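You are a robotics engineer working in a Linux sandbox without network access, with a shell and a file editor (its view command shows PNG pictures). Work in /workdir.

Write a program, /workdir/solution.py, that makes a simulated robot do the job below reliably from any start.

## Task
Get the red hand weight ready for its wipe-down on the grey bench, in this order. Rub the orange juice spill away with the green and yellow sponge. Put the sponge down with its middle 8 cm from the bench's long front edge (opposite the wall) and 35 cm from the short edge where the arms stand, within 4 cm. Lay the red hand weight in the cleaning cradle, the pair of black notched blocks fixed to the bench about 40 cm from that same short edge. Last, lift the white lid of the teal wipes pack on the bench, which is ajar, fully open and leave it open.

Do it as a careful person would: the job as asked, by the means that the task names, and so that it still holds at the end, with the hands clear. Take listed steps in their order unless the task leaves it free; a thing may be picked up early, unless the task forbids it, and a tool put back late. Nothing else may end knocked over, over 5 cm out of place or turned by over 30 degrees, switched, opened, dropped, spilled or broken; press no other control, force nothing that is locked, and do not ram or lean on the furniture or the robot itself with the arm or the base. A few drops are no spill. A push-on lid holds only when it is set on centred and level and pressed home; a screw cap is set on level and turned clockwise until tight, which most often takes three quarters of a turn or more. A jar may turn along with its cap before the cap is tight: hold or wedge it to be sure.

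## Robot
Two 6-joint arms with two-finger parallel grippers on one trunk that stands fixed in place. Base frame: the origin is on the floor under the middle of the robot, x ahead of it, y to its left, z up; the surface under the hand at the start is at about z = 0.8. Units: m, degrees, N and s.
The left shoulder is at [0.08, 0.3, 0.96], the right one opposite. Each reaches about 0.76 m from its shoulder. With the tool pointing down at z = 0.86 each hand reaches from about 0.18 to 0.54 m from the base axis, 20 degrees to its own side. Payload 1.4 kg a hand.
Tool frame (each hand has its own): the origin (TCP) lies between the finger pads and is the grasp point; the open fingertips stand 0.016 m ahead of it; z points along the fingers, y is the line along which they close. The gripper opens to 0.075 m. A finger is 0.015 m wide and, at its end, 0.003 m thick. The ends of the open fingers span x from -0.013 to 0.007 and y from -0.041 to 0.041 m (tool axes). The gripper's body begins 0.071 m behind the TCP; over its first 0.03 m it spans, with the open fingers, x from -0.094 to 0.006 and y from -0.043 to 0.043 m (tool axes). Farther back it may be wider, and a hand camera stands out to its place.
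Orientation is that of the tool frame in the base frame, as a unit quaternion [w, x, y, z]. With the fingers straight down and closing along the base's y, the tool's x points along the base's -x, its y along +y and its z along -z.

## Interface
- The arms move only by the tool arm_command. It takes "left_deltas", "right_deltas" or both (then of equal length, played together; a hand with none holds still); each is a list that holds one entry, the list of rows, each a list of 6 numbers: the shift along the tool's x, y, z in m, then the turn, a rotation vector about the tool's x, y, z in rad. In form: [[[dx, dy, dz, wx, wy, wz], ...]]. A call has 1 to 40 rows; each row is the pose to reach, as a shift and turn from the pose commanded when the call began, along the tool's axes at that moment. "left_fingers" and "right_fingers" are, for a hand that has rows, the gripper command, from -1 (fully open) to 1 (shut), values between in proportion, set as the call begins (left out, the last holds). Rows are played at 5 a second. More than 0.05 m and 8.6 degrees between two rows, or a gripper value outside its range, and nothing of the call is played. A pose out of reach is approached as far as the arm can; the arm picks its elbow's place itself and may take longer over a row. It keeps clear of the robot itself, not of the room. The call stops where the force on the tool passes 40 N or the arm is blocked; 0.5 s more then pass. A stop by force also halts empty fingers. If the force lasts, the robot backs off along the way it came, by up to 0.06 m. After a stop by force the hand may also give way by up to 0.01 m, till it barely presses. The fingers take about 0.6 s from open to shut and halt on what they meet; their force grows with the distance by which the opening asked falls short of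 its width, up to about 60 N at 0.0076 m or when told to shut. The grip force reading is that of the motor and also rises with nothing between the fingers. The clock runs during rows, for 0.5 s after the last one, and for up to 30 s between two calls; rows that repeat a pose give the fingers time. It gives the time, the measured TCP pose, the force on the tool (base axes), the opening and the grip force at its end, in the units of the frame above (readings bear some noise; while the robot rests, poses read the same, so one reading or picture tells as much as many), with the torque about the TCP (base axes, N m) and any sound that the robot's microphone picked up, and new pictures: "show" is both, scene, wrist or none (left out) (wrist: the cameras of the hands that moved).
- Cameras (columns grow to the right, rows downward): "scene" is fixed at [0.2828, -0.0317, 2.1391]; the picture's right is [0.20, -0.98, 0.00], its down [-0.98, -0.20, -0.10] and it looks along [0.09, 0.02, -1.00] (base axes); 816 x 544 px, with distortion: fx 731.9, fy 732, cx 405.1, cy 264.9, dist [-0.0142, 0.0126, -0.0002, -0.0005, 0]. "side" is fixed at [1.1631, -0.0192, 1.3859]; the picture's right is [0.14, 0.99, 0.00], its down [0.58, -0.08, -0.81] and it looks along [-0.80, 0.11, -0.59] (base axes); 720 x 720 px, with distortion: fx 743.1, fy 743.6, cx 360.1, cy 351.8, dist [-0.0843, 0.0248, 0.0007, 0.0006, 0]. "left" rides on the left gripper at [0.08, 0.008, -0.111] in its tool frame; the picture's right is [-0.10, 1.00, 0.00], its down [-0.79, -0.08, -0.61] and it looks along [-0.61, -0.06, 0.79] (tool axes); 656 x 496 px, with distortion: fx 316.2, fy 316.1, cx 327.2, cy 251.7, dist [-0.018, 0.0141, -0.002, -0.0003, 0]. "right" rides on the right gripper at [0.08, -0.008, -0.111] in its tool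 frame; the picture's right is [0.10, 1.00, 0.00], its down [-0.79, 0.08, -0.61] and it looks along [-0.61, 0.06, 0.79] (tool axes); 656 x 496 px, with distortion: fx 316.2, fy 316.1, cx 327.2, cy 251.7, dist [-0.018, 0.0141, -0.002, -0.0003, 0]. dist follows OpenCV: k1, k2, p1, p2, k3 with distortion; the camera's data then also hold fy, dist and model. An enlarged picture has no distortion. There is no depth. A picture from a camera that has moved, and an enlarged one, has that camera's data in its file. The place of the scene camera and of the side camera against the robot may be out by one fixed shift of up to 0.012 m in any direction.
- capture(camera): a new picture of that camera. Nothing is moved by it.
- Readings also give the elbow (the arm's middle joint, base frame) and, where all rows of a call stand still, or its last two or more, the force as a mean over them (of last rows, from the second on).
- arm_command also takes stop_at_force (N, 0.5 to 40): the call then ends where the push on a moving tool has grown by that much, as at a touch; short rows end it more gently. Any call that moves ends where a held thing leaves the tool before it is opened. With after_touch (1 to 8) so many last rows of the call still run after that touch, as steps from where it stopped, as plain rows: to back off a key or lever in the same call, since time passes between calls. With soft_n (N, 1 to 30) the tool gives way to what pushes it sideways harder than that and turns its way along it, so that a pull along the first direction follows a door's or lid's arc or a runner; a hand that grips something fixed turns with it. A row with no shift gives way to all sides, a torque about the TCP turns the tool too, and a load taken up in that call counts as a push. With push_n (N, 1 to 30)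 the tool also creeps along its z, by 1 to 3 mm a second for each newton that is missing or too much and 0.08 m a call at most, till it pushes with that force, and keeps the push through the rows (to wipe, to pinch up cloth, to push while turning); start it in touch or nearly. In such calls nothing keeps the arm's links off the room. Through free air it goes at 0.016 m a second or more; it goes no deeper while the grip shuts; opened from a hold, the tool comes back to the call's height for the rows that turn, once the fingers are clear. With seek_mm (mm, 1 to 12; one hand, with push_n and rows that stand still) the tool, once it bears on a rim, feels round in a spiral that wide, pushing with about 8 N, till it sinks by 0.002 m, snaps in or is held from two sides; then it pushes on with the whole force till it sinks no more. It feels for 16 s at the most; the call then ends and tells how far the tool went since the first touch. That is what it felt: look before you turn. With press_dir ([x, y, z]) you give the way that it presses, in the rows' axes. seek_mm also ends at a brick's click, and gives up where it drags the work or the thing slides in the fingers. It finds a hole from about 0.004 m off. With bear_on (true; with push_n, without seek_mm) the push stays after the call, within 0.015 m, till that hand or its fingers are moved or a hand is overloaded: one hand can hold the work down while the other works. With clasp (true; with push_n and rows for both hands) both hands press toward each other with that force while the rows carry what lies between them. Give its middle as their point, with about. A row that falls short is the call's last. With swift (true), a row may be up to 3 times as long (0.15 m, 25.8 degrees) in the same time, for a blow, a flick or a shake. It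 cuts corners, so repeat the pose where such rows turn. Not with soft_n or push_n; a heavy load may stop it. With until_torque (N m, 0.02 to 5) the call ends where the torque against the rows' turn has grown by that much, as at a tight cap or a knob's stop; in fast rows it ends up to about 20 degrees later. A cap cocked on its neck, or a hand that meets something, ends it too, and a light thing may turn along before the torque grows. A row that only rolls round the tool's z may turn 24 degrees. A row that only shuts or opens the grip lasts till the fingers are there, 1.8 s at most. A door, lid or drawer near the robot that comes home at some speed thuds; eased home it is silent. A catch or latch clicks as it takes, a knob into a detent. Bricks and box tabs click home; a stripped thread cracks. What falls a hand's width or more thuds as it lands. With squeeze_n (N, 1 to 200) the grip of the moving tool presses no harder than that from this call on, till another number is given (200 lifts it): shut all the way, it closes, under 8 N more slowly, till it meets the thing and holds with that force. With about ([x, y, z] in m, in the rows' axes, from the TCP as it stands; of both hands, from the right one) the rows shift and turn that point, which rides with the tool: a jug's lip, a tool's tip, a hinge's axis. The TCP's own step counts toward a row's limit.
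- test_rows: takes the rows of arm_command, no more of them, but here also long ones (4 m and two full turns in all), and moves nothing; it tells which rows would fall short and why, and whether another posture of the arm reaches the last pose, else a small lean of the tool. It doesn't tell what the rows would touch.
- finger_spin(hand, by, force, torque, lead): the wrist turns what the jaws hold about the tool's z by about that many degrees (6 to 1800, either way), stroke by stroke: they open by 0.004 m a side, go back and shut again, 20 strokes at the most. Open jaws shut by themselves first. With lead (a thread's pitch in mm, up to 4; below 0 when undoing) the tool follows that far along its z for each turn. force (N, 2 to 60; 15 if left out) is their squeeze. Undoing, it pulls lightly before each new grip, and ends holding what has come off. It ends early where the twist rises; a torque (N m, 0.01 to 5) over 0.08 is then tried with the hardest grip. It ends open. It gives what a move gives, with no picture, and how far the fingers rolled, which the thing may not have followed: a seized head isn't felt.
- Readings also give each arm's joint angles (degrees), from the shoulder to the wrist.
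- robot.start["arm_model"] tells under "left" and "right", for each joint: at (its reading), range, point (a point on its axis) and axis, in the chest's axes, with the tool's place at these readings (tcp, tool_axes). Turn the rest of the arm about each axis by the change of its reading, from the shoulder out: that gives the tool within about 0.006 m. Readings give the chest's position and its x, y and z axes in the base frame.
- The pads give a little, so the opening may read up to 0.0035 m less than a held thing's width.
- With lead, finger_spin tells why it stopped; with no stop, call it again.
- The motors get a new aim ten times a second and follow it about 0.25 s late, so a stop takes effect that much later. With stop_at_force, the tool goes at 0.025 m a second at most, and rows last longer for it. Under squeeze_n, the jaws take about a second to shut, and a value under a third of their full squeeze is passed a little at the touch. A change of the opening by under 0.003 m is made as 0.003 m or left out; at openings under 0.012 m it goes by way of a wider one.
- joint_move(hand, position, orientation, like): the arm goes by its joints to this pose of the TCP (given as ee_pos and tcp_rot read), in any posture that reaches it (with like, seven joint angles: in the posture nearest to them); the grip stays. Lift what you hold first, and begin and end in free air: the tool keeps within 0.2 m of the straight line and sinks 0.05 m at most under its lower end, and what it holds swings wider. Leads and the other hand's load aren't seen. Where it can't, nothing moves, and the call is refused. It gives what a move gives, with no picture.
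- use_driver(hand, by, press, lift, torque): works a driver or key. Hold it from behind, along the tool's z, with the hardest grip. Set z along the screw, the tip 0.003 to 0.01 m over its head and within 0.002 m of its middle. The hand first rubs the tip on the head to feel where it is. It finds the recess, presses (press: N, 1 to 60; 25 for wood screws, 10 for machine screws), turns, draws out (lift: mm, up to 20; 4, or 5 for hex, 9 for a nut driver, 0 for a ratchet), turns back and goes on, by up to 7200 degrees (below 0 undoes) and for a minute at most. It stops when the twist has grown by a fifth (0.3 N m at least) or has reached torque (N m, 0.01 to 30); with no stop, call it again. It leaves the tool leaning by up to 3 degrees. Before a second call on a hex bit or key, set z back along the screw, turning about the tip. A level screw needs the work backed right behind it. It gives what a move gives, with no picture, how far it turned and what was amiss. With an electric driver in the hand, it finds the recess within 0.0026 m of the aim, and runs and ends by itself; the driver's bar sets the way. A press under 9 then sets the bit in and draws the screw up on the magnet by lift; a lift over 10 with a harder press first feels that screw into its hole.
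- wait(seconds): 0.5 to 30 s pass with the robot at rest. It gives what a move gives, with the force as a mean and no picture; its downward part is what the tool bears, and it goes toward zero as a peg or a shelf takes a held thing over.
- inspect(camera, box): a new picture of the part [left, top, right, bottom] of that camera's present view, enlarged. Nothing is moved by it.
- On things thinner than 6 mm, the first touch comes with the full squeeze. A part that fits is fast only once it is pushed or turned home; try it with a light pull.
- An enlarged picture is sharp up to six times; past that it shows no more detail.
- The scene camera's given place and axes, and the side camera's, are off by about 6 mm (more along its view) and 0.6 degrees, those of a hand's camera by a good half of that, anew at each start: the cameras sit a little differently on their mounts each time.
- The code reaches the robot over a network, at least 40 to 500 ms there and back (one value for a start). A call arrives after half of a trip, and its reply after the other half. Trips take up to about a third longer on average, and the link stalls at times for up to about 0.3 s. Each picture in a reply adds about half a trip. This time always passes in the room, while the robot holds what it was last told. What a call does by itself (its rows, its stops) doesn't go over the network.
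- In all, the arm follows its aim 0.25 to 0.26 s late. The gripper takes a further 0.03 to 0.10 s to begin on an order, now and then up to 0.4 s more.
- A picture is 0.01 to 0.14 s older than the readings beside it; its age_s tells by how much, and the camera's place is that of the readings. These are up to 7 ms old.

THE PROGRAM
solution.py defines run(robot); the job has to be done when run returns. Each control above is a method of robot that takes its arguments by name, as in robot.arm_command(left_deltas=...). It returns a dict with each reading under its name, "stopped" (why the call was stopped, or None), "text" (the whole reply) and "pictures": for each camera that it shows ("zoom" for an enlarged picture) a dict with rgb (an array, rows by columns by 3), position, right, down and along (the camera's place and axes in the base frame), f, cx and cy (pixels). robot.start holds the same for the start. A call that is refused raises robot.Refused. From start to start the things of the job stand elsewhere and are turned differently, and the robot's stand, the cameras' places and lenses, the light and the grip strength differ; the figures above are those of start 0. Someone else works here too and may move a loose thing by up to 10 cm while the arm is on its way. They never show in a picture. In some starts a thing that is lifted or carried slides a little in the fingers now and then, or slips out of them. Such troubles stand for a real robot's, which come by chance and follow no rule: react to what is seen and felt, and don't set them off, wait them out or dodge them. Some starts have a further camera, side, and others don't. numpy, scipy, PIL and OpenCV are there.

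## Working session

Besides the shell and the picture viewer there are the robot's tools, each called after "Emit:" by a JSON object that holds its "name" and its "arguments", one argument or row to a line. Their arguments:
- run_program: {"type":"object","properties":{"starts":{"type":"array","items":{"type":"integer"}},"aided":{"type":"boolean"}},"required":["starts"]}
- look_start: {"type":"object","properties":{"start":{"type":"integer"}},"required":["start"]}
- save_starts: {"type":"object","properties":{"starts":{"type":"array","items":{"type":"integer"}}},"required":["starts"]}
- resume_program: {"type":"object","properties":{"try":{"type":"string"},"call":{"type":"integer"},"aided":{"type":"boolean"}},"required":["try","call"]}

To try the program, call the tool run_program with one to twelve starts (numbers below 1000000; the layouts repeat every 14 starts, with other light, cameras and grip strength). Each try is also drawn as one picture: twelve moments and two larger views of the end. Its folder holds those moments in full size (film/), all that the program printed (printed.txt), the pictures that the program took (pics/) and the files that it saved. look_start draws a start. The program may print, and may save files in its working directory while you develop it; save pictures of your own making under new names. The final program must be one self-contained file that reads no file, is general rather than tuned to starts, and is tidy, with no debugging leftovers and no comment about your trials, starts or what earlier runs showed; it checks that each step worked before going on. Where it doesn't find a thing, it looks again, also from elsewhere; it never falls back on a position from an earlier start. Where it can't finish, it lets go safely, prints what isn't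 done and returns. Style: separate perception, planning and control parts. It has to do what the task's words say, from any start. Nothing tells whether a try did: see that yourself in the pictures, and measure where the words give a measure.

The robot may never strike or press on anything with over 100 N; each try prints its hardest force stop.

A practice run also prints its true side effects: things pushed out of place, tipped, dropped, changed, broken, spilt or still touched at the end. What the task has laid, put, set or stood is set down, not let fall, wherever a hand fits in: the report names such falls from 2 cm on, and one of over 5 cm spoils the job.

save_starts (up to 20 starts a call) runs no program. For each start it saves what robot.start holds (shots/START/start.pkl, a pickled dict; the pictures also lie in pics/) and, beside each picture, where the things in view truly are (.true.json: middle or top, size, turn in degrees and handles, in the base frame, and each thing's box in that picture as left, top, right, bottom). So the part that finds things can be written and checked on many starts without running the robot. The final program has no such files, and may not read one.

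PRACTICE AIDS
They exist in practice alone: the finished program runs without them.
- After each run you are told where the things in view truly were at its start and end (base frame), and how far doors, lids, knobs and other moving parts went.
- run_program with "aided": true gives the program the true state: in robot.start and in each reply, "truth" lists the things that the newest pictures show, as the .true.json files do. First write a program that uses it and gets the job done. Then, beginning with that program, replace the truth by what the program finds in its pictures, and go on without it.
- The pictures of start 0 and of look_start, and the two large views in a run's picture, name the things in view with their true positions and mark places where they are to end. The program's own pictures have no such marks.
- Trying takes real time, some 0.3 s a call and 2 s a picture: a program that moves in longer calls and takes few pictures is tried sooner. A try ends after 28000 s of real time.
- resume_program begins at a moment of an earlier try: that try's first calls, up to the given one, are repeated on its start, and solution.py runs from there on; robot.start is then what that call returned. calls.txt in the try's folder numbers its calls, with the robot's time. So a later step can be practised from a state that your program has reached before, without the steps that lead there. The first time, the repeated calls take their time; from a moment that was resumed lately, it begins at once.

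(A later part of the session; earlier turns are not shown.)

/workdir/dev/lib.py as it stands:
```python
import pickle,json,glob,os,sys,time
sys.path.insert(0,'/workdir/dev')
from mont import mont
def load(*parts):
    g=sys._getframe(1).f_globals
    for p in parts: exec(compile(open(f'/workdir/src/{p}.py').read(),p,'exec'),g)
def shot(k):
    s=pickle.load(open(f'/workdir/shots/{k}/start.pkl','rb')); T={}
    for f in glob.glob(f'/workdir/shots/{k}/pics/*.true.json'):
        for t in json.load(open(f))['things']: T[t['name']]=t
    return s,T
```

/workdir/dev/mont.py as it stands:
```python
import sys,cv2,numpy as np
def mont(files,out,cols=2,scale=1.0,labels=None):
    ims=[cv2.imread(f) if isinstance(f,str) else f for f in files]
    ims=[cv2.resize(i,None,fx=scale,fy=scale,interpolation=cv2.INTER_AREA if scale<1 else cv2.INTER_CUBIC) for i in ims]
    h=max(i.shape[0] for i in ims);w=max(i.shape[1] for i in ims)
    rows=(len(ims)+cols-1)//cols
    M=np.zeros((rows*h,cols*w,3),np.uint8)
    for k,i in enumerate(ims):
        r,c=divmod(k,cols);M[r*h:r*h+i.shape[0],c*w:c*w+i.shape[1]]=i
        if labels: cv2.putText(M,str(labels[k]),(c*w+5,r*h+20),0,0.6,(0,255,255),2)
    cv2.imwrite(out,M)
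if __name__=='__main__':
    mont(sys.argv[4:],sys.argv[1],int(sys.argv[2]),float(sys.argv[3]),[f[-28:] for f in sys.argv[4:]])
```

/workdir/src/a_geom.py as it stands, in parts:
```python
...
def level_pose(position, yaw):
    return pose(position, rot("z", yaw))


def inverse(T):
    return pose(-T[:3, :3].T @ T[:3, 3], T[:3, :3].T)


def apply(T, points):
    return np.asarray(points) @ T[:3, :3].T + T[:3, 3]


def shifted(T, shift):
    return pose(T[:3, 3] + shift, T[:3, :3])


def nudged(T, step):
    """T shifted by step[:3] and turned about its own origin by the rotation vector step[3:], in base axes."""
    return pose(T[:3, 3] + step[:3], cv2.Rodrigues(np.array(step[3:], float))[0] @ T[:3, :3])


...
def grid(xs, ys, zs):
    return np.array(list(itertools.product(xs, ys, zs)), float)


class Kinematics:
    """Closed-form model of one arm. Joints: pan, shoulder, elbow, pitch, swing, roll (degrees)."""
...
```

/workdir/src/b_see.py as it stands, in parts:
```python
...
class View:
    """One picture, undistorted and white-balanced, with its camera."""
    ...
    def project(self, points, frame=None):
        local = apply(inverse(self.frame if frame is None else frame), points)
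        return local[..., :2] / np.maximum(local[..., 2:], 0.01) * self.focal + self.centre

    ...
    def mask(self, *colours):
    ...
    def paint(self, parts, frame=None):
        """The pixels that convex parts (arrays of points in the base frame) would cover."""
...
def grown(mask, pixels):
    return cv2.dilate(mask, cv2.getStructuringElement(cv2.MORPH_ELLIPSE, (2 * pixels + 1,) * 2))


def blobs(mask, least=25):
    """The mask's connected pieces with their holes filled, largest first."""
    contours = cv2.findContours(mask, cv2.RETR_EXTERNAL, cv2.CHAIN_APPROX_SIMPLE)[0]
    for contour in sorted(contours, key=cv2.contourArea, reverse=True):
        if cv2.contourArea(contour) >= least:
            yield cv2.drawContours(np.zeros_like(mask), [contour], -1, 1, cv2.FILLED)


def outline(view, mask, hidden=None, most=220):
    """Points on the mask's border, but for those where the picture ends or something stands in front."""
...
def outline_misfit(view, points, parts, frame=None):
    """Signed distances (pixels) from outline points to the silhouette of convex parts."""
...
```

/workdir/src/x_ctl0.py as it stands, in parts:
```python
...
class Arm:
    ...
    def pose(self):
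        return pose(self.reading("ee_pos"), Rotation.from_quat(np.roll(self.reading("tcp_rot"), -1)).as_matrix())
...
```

View /workdir/dev/m1.png

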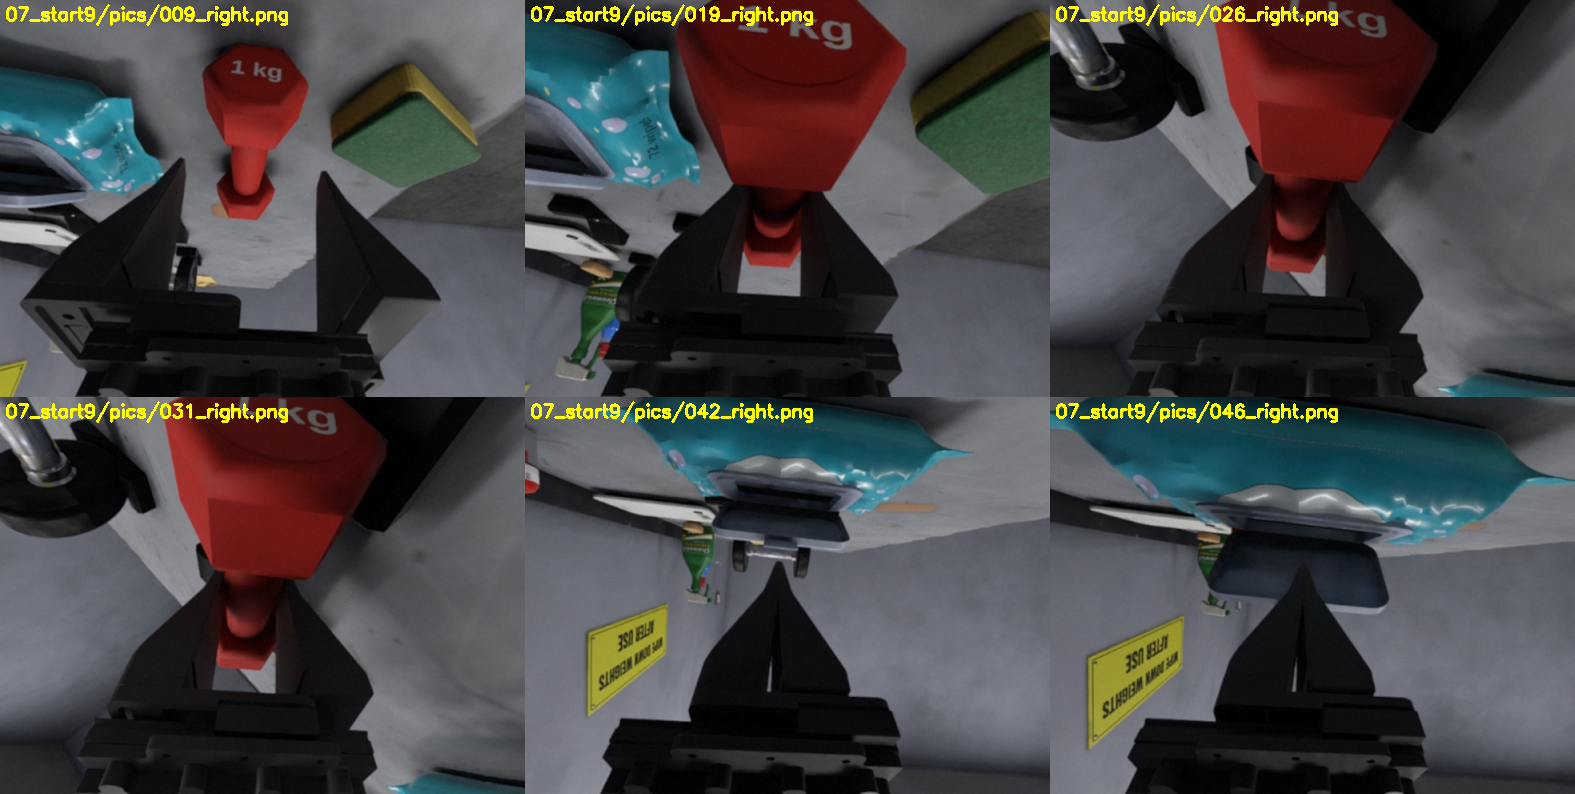

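View /workdir/dev/m2.png

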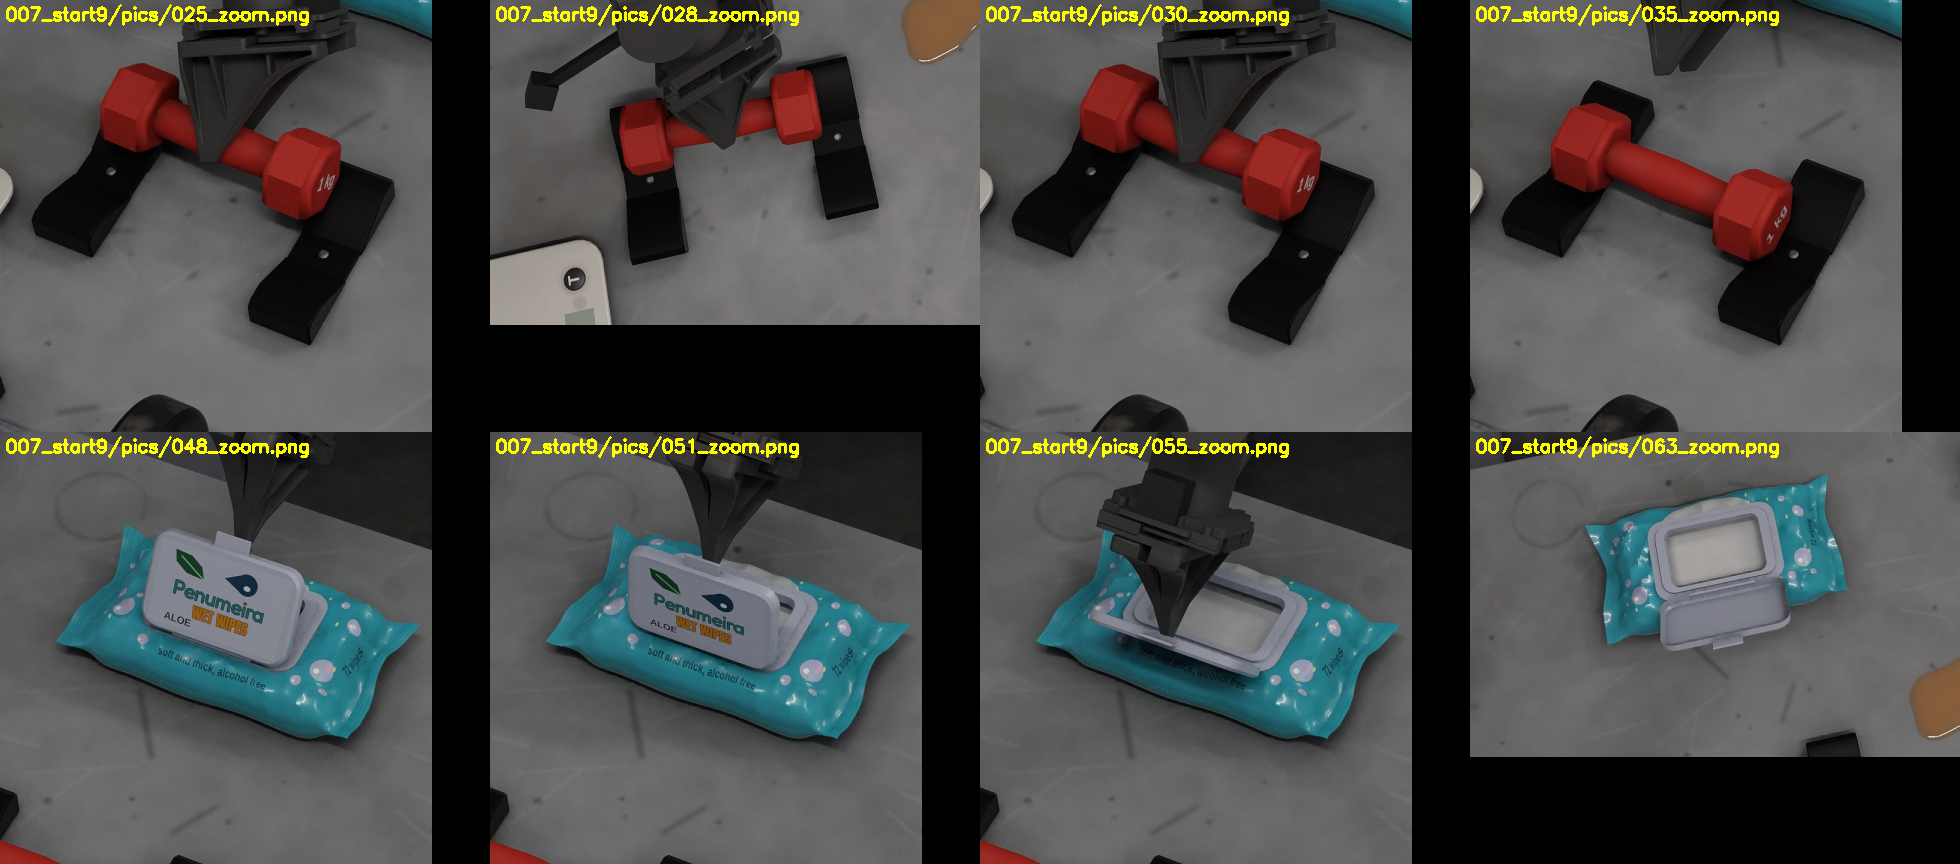

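```bash
cd /workdir; python3 dev/mont.py dev/m1.png 4 0.6 $(for k in 1 2 3 4 5 6 7 8 9 10 11 12 13 15 17 19; do echo shots/$k/pics/000_scene.png; done)
```

```text
(no output)
```

View /workdir/dev/m1.png

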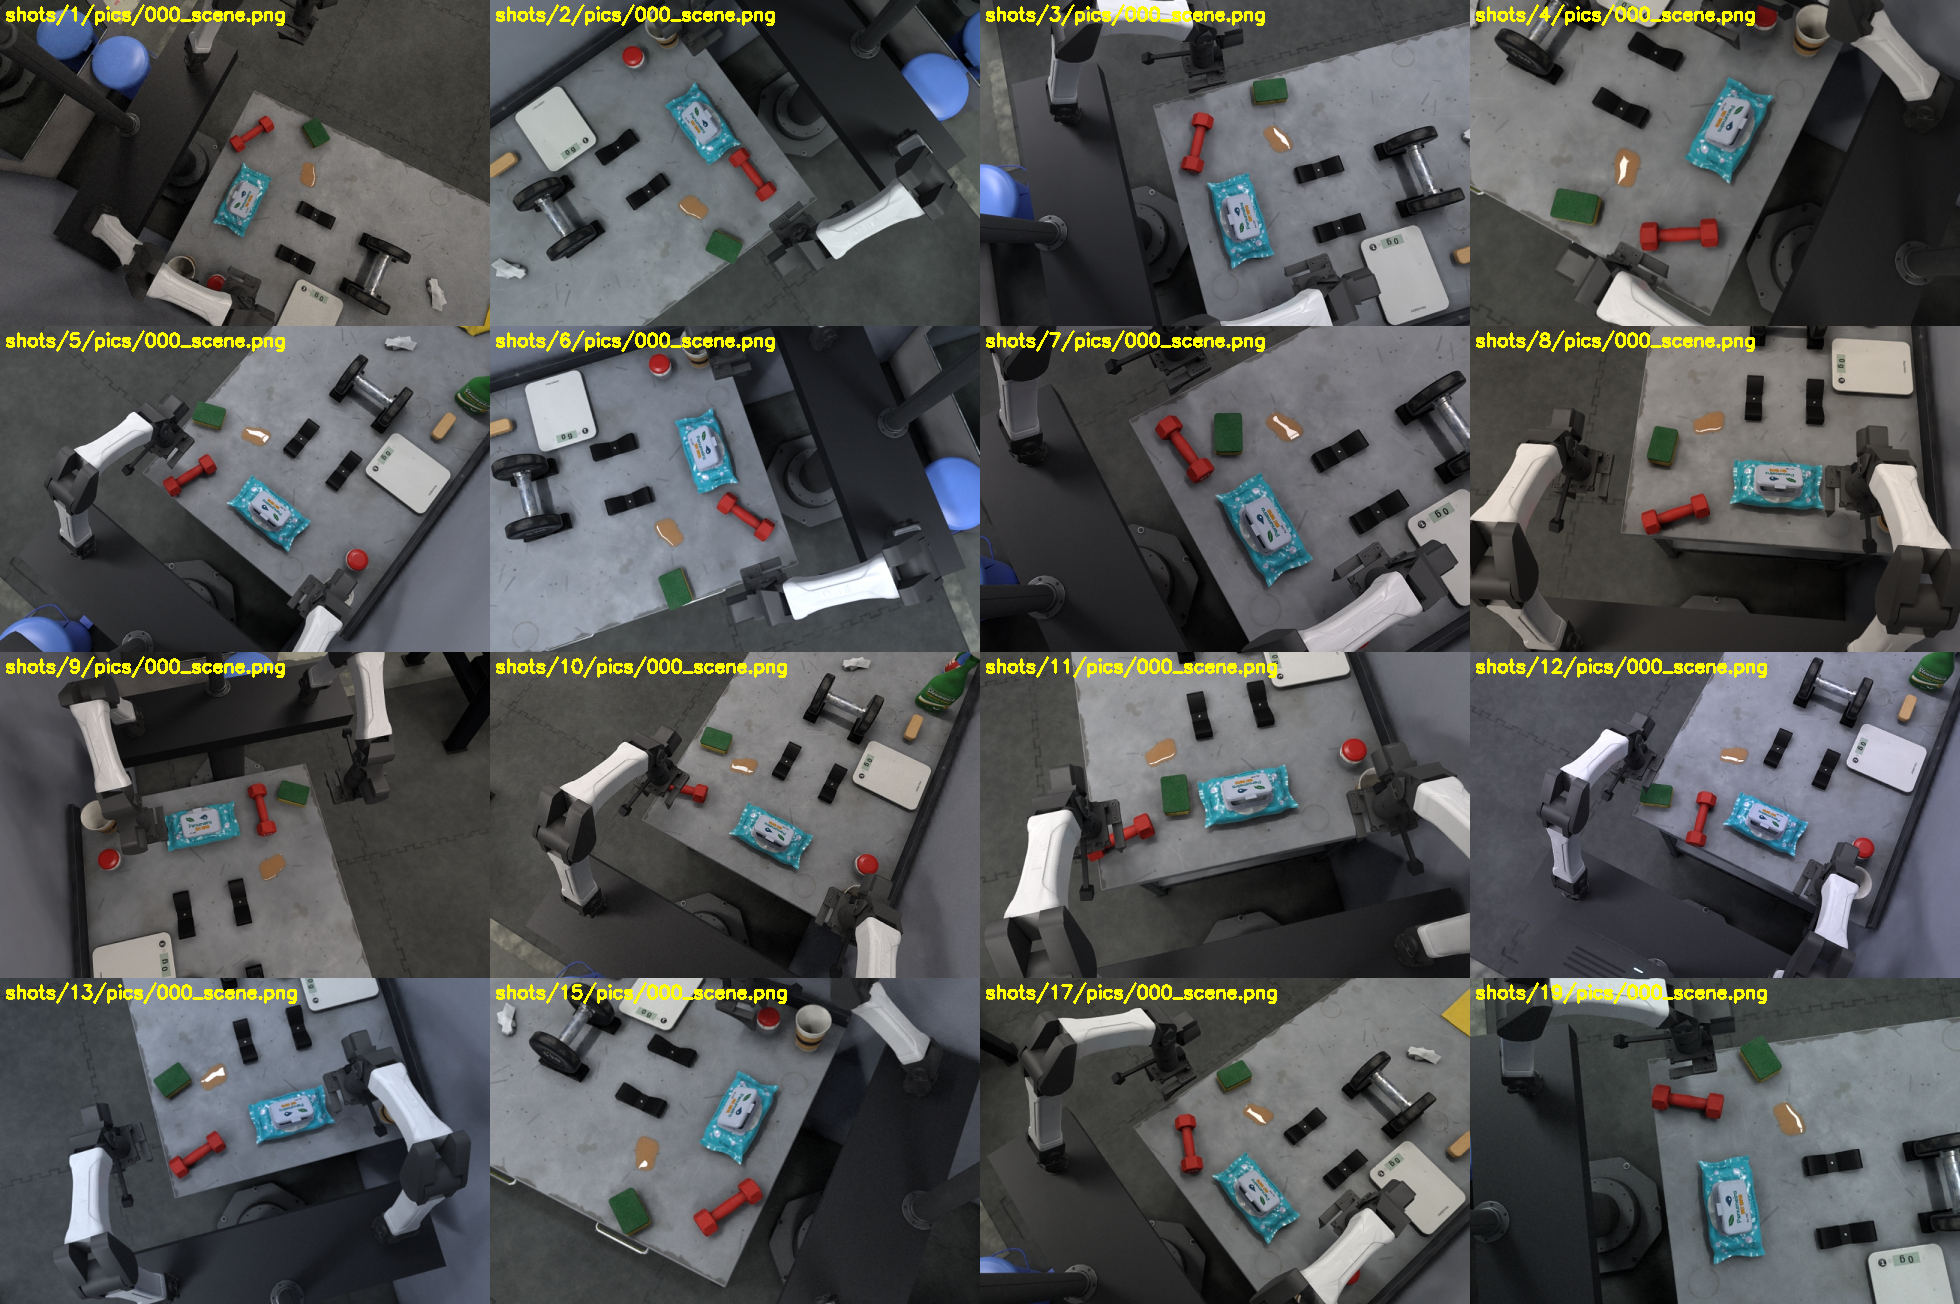

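```bash
cd /workdir; cat > dev/fit3.py <<'EOF'
from lib import *
load('a_geom','b_see')
def slab(a,b,r,zs,n=4):
    t=np.linspace(0,np.pi/2,n); q=np.c_[a-r+r*np.cos(t),b-r+r*np.sin(t)]
    q=np.vstack([q*s for s in [(1,1),(1,-1),(-1,1),(-1,-1)]]); return np.vstack([np.c_[q,np.full(len(q),z)] for z in zs])
def pack(m):
    a0,b0,a1,b1,z1,z2,a3,b3,z3,wc,lc,zc,yb,ab,h0,h1=m
    body=np.vstack([slab(a0,b0,0.01,[0]),slab(a1,b1,0.01,[z1,z2]),slab(a3,b3,0.01,[z3])])
    end=np.vstack([grid([-wc,wc],[lc],[zc]),grid([-ab,ab],[yb],[h0,h1])])
    return [body,end,end*[1,-1,1]]
def cradle(m):
    L,W,D,x0,x1,h,h2=m
    prof=[(0,0),(x0,0.004),(x1,h),(L,h2),(L,0)]
    return [np.array([(s*x,c*D+y,z) for x,z in prof for y in(-W,W)]) for s in(1,-1) for c in(1,-1)]+[grid([-L,L],[c*D-W,c*D+W],[0,0.004]) for c in(1,-1)]
P0=np.array([.04,.07,.055,.08,.012,.03,.04,.07,.045,.057,.112,.023,.085,.05,.018,.028])
C0=np.array([.065,.0225,.082,.014,.05,.028,.03])
obs=[]
def add(tag,v,T,hid=None):
    P=level_pose([*T['wipes pack']['centre'][:2],0.8],0); C=level_pose([*T['right cleaning cradle']['top'][:2],0.8],0); o=[]
    lid=v.paint([apply(P,np.vstack([grid([-.05,.04],[-.055,.055],[.045]),grid([-.035],[-.055,.055],[.092])]))])
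    for n,cols,F,parts in [('p',['teal'],P,pack(P0)),('c',['black'],C,cradle(C0))]:
        if n=='c' and hid is not None: continue
        pr=grown(v.paint([apply(F,p) for p in parts]),20 if hid is not None else 12)
        m=sum([b for b in blobs(cv2.morphologyEx(v.mask(*cols),cv2.MORPH_CLOSE,np.ones((3,3),'u1')),100) if (b&pr).sum()>0.7*b.sum()],np.zeros_like(pr))
        pts=outline(v,m,(grown(lid,4 if hid is None else 20)|(hid if hid is not None else 0)) if n=='p' else None,120)
        if len(pts)>40: o.append((n,F,pts))
    if o: obs.append((tag,v,o,hid is not None))
for k in (0,2,4,7,8,11,13,15,19):
    s,T=shot(k)
    for c in('scene','side'): add(f'{k}{c}',View(s['pictures'][c]),T)
for k in(9,10):
    s,T=shot(k)
    for e in pickle.load(open(f'runs/007_start{k}/log.pkl','rb')):
        if e['cam']=='right' and e['tag'] in('lid','reg'):
            v=View(e['pic']); add(f"{k}{e['tag']}",v,T,grown((v.value<0.3).astype('u1')&(v.saturation<0.4),2))
n=len(P0)+len(C0); x0=np.r_[P0,C0,np.zeros(6*len(obs))]
def one(k,x):
    tag,v,o,hand=obs[k]; d=x[n+6*k:n+6*k+6]; F=nudged(v.frame,d); M={'p':pack(x[:len(P0)]),'c':cradle(x[len(P0):n])}
    return np.concatenate([outline_misfit(v,pts,[apply(G,p) for p in M[nm]],F)*(0.3 if hand else 1) for nm,G,pts in o]+[d[:3]/0.002,d[3:]/(0.015 if hand else 0.003)])
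def res(x): return np.concatenate([one(k,x) for k in range(len(obs))]+[(x[:n]-x0[:n])/0.002])
from scipy.sparse import lil_matrix
N=len(res(x0)); S=lil_matrix((N,len(x0))); S[:,:n]=1; i=0
for k in range(len(obs)):
    m=len(one(k,x0)); S[i:i+m,n+6*k:n+6*k+6]=1; i+=m
x=x0
for sc in(10,1): x=least_squares(res,x,loss='soft_l1',f_scale=sc,x_scale=0.01,max_nfev=40,jac_sparsity=S).x
print(x[:len(P0)].round(4),x[len(P0):n].round(4)); ims=[]
for k,(tag,v,o,hand) in enumerate(obs):
    r=abs(one(k,x)[:-6])/(0.3 if hand else 1); d=x[n+6*k:n+6*k+6]; print(tag,(d[:3]*1000).round(1),np.degrees(d[3:]).round(1),np.median(r).round(2),np.percentile(r,90).round(2))
    if hand or k==1:
        im=np.clip(v.rgb[...,::-1]*130,0,255).astype('u1').copy(); M={'p':pack(x[:len(P0)]),'c':cradle(x[len(P0):n])}
        for nm,G,pts in o:
            cv2.drawContours(im,cv2.findContours(v.paint([apply(G,p) for p in M[nm]],nudged(v.frame,d)),0,1)[0],-1,(0,0,255))
            for p in pts.astype(int): cv2.circle(im,tuple(map(int,p)),1,(0,255,255))
        ims.append(im)
mont(ims,'dev/m1.png',3,0.8)
EOF
time python3 dev/fit3.py
```

```text
[0.0377 0.0795 0.0547 0.0812 0.0092 0.0214 0.0598 0.0817 0.0205 0.0577
 0.1111 0.0236 0.0844 0.0546 0.018  0.0316] [0.065  0.0223 0.0835 0.014  0.0514 0.0242 0.0193]
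0scene [ 1.6 -1.3  1. ] [-0.4 -0.3 -0.2] 0.45 1.69
0side [4.3 1.1 0.6] [ 0.2  0.1 -0.3] 0.63 2.53
2scene [ 5.1 -0.5 -2.7] [-0.  -0.7 -0.2] 0.53 2.22
2side [-6.   0.6 -3.5] [ 0.1 -0.   0.2] 0.61 2.36
4scene [-3.3  0.6  2.8] [-0.1  0.5 -0.8] 0.64 2.32
4side [ 2.1 -3.5 -1.9] [-0.6 -0.2 -0.1] 0.61 2.8
7scene [-0.7  0.5 -0.5] [0.  0.2 0.1] 0.72 2.52
7side [-6.4  0.5  0.6] [ 0.1  0.2 -0.2] 0.56 2.36
8scene [2.4 1.5 2.1] [ 0.5 -0.1 -0.1] 0.67 3.38
8side [ 4.3 -3.9  0.4] [-0.3 -0.1 -0.2] 0.73 2.35
11scene [0.9 4.2 6.3] [ 0.   0.  -0.4] 0.67 3.57
11side [-0.4  4.1 -1.2] [ 0.1 -0.  -0. ] 0.52 2.33
13scene [-1.3  1.8  4.7] [ 0.1  0.1 -0.2] 0.56 1.6
13side [-0.3 -0.2  2.6] [-0.2  0.3  0.3] 0.57 2.51
15scene [-1.   6.6  2.5] [ 0.3 -0.1 -0.1] 0.56 1.77
15side [ 2.3  2.3 -1.1] [ 0.2 -0.1  0.5] 0.72 2.19
19scene [ 2.8 -4.  -0.2] [-0.7 -0.2 -0. ] 0.71 2.16
19side [-0.4 -1.1 -2.5] [-0.3 -0.5 -0.2] 0.66 2.5
9reg [3.7 5.3 1.4] [-0.  -0.9  0.5] 3.68 8.32
9lid [-3.4  1.3 -4.3] [ 0.  -4.8  0.1] 4.41 23.9
9lid [1.2 1.7 1. ] [-0.3 -2.9  1. ] 3.92 16.77
10lid [ 15.5 -10.1 -14.9] [-2.6  1.3 -1.1] 3.16 8.76
10lid [ 20.6  -7.6 -20. ] [-2.5  1.8 -1.2] 2.05 12.2
real	1m13.943s
user	1m11.713s
sys	0m2.929s
```

View /workdir/dev/m1.png

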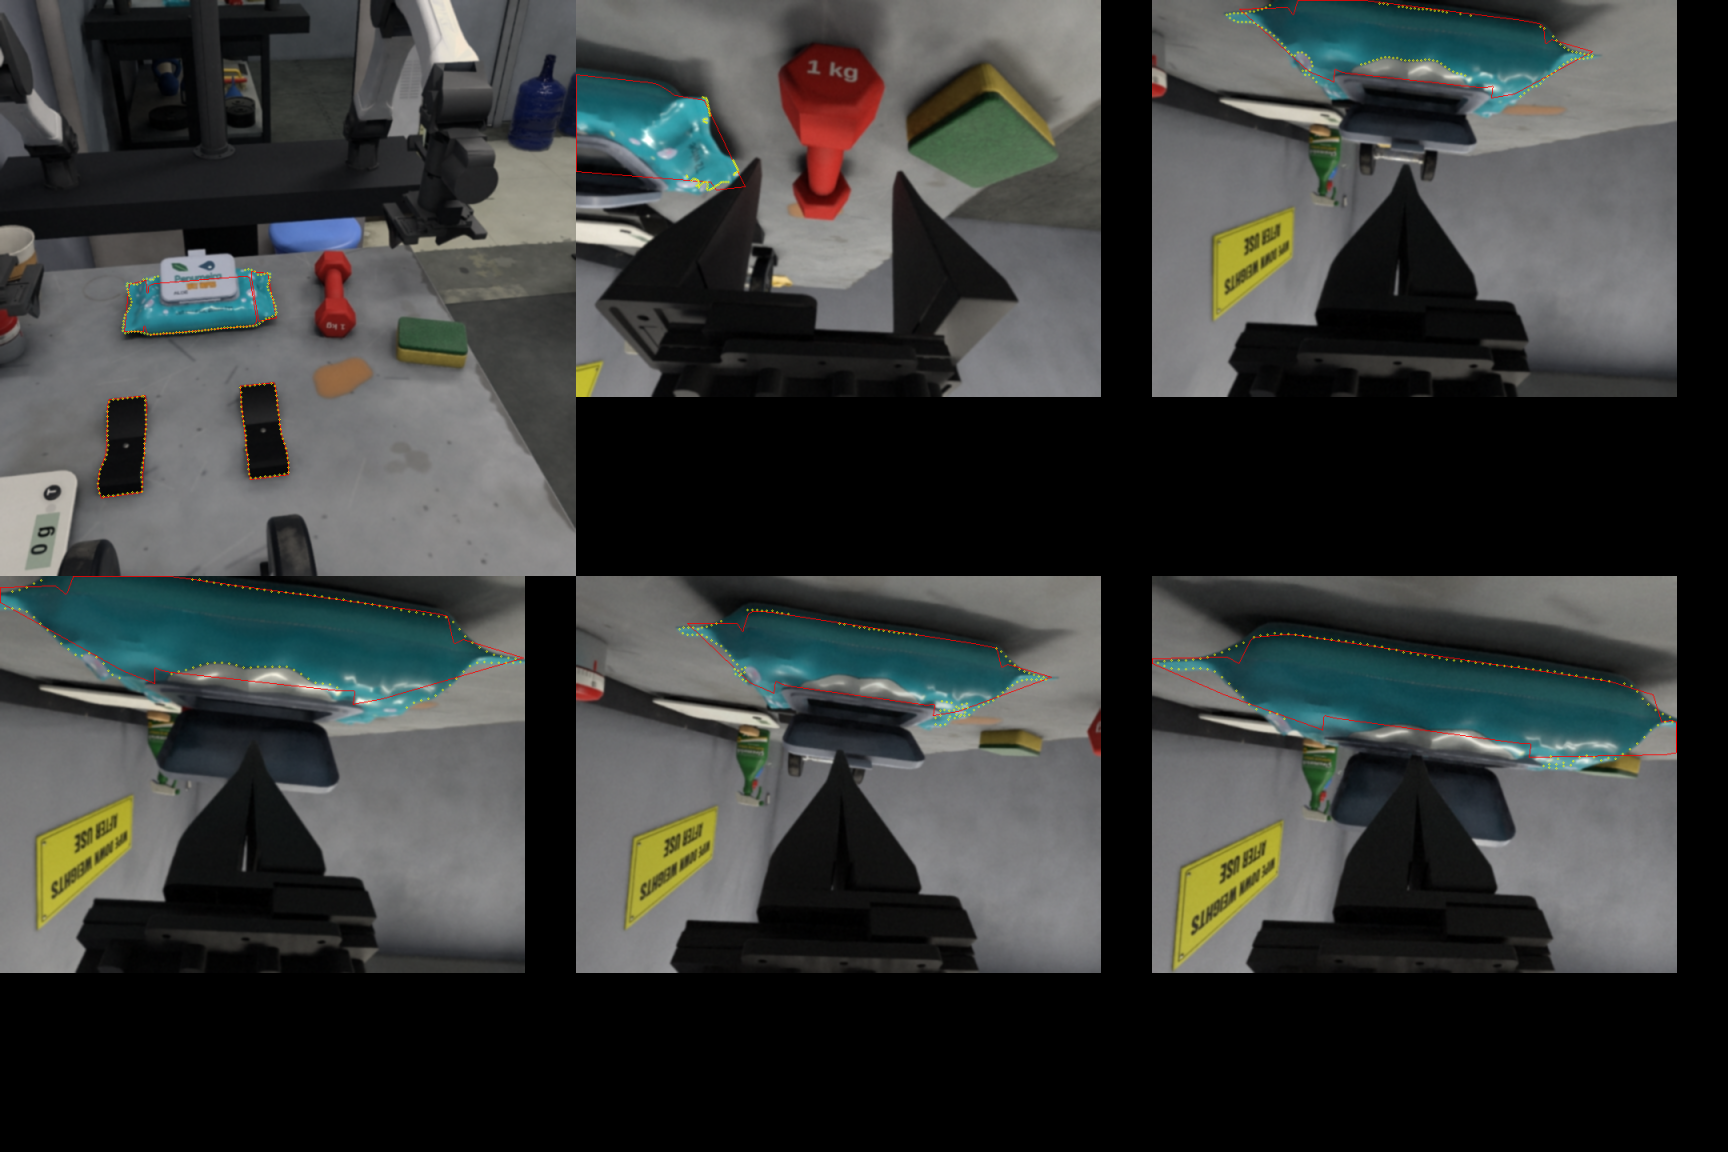

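```bash
cd /workdir; cat > dev/tips.py <<'EOF'
from lib import *
load('a_geom','b_see')
ims=[]
s,T=shot(0); print({k:np.array(v).round(3).tolist() for k,v in s['arm_model']['left'].items() if k=='range'}); K=Kinematics(s,'left'); print(K.base,K.lead,K.upper,K.fore,K.drop,K.tip,K.straight,K.low,K.high)
for side in('left','right'):
  for k in range(20):
    s,T=shot(k); v=View(s['pictures'][side]); tl=pose(s[side+'_ee_pos'],Rotation.from_quat(np.roll(s[side+'_tcp_rot'],-1)).as_matrix()); w=s[side+'_width']/2
    u=v.project(apply(tl,[[0.003,-w-0.0015,0.016],[0.003,w+0.0015,0.016]]))
    if k==0: print(side,(inverse(tl)@v.frame).round(3))
    im=np.clip(v.rgb[...,::-1]*200,0,255).astype('u1').copy()
    if k<10:
      for p in u:
        x,y=p.round().astype(int); c=cv2.resize(im[y-30:y+40,x-30:x+30],None,fx=3,fy=3); cv2.drawMarker(c,(91,91),(0,0,255),0,12); ims.append(c)
mont(ims,'dev/m1.png',10,1)
EOF
python3 dev/tips.py
```

```text
{'range': [[-148.0, 173.0], [-88.0, 118.0], [0.0, 0.0], [2.0, 175.0], [-88.0, 88.0], [2.0, 178.0], [-118.0, 118.0]]}
[0.06   0.2999 0.9598] 0.020000249998437525 0.26394628241367596 0.25228412554102564 0.07398614347324327 [ 4.40413108e-02 -1.52947241e-05  1.66301326e-01] 13.76752282806686 [-140.          -88.           13.76752283  -88.          -88.
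 -118.        ] [140. 118. 175.  88.  88. 118.]
left [[-0.097 -0.787 -0.609  0.079]
 [ 0.995 -0.075 -0.061  0.007]
 [ 0.002 -0.612  0.791 -0.11 ]
 [ 0.     0.     0.     1.   ]]
right [[ 0.097 -0.787 -0.61   0.08 ]
 [ 0.995  0.077  0.058 -0.008]
 [ 0.002 -0.613  0.79  -0.111]
 [ 0.     0.     0.     1.   ]]
```

View /workdir/dev/m1.png

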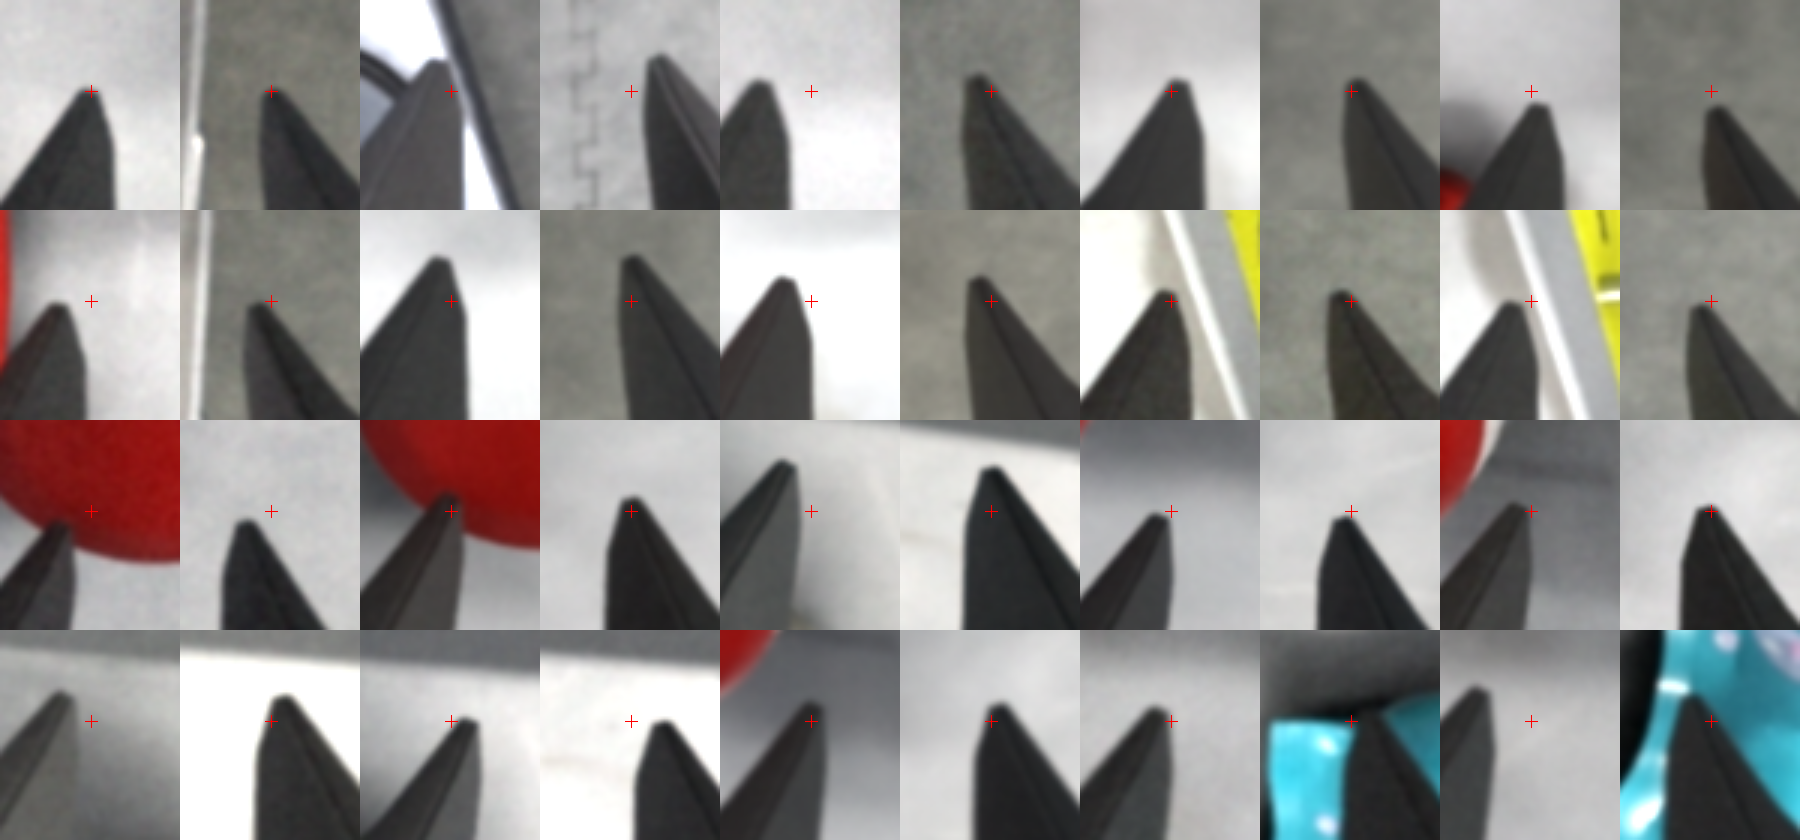

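```bash
cd /workdir; cat > dev/tips2.py <<'EOF'
from lib import *
load('a_geom','b_see')
def finger(m,s,w):
    xt,xb,t0,t1,xi,zi,xj=m
    return np.array([(xt,s*w,.016),(xt,s*(w+t0),.016),(xt,s*(w+t1),-.03),(xt,s*w,-.03),(xi,s*w,zi),(xj,s*w,-.03),(xb,s*w,.016)])
obs=[]
for side in('left','right'):
  for k in range(20):
    s,T=shot(k); v=View(s['pictures'][side]); tl=pose(s[side+'_ee_pos'],Rotation.from_quat(np.roll(s[side+'_tcp_rot'],-1)).as_matrix()); w=s[side+'_width']/2
    v.frame=inverse(tl)@v.frame; o=[]
    for sg in(-1,1):
        x,y=v.project(np.array([0.004,sg*(w+.0015),.016])).round().astype(int)
        c=v.value[y-30:y+60,x-50:x+50]; dark=c[80,50+sg*18]; bg=np.percentile(c[:8],10)
        if bg<1.5*dark: continue
        m=np.zeros_like(v.valid); m[y-30:y+60,x-50:x+50]=c<(dark+bg)/2
        hid=np.ones_like(m); hid[y-30:y+60,x-50:x+50]=0
        b=[b for b in blobs(m) if b[y+50,x+sg*18]]
        if b: o.append((sg,outline(v,b[0],hid,60)))
    if len(o)==2: obs.append((side,k,v,w,o))
m0=np.array([.005,-.003,.002,.02,-.012,.008,-.04]); n=len(m0)
def one(i,x):
    side,k,v,w,o=obs[i]; d=x[n+3*i:n+3*i+3]
    return np.concatenate([outline_misfit(v,p,[finger(x[:n],sg,w)],shifted(v.frame,d)) for sg,p in o]+[d/0.003])
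x=np.r_[m0,np.zeros(3*len(obs))]
res=lambda x:np.concatenate([one(i,x) for i in range(len(obs))]+[(x[:n]-m0)/0.005])
for sc in(10,.7): x=least_squares(res,x,loss='soft_l1',f_scale=sc,x_scale=0.01,max_nfev=25).x
print(x[:n].round(4)); D=x[n:].reshape(-1,3); print('mean',D.mean(0).round(4),'sd',D.std(0).round(4))
for i,ob in enumerate(obs): print(ob[:2],(D[i]*1000).round(1),np.median(abs(one(i,x))).round(2),ob[2].frame[:3,3].round(3),ob[2].focal[0])
pickle.dump({ob[:2]:D[i] for i,ob in enumerate(obs)},open('dev/mount.pkl','wb'))
EOF
time python3 dev/tips2.py
```

```text
[ 0.0078 -0.0044 -0.0002  0.0104 -0.0107  0.0093 -0.0455]
mean [-0.0003  0.0017  0.002 ] sd [0.0028 0.002  0.0032]
('left', 0) [1.3 0.1 2.1] 0.38 [ 0.079  0.007 -0.11 ] 316.2
('left', 2) [-4.8  4.2  8.5] 0.42 [ 0.08   0.006 -0.111] 316.2
('left', 3) [ 1.7 -1.2 -0.7] 0.4 [ 0.079  0.008 -0.111] 316.2
('left', 4) [ 3.6 -0.5  1. ] 1.19 [ 0.079  0.007 -0.111] 316.2
('left', 5) [-1.   3.1  6.5] 0.45 [ 0.079  0.008 -0.111] 316.2
('left', 6) [-4.7  0.1 -0.2] 0.36 [ 0.08   0.009 -0.111] 316.2
('left', 7) [-2.8  2.6  1.9] 0.41 [ 0.082  0.008 -0.111] 316.2
('left', 8) [ 2.2  1.3 -2.7] 0.46 [ 0.079  0.007 -0.111] 316.2
('left', 9) [1.5 2.3 2.9] 0.48 [ 0.079  0.007 -0.111] 316.2
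('left', 10) [-0.1  2.8  1.1] 1.3 [ 0.082  0.007 -0.111] 316.2
('left', 11) [-0.8  0.3  0.8] 1.55 [ 0.081  0.009 -0.111] 316.2
('left', 12) [ 2.3  4.  -1.2] 0.45 [ 0.081  0.007 -0.111] 316.2
('left', 13) [2.7 4.4 1.7] 0.48 [ 0.081  0.006 -0.111] 316.2
('left', 14) [-1.2  3.   0.6] 0.41 [ 0.079  0.008 -0.11 ] 316.2
('left', 16) [0.1 1.2 0. ] 0.38 [ 0.081  0.007 -0.111] 316.2
('left', 17) [-2.9 -1.4 -1.4] 0.37 [ 0.082  0.008 -0.111] 316.2
('left', 18) [-1.   3.  -0.5] 0.71 [ 0.08   0.006 -0.111] 316.2
('left', 19) [2.  3.2 0.1] 0.5 [ 0.079  0.007 -0.111] 316.2
('right', 0) [3.1 4.3 3.3] 0.46 [ 0.08  -0.008 -0.111] 316.2
('right', 2) [-6.3  2.6  2.5] 0.72 [ 0.08  -0.009 -0.111] 316.2
('right', 3) [2.2 1.8 3. ] 0.38 [ 0.079 -0.008 -0.111] 316.2
('right', 6) [-2.7 -1.6 11.2] 1.18 [ 0.081 -0.007 -0.111] 316.2
('right', 8) [-4.4  0.3  8. ] 0.98 [ 0.079 -0.008 -0.111] 316.2
('right', 13) [-1.4  0.1  2.3] 0.65 [ 0.08  -0.009 -0.111] 316.2
('right', 17) [ 1.7  5.6 -0.4] 0.37 [ 0.081 -0.008 -0.111] 316.2
('right', 19) [ 3.3 -0.5  1. ] 0.94 [ 0.08  -0.008 -0.111] 316.2
real	0m28.110s
user	0m31.159s
sys	0m1.880s
```

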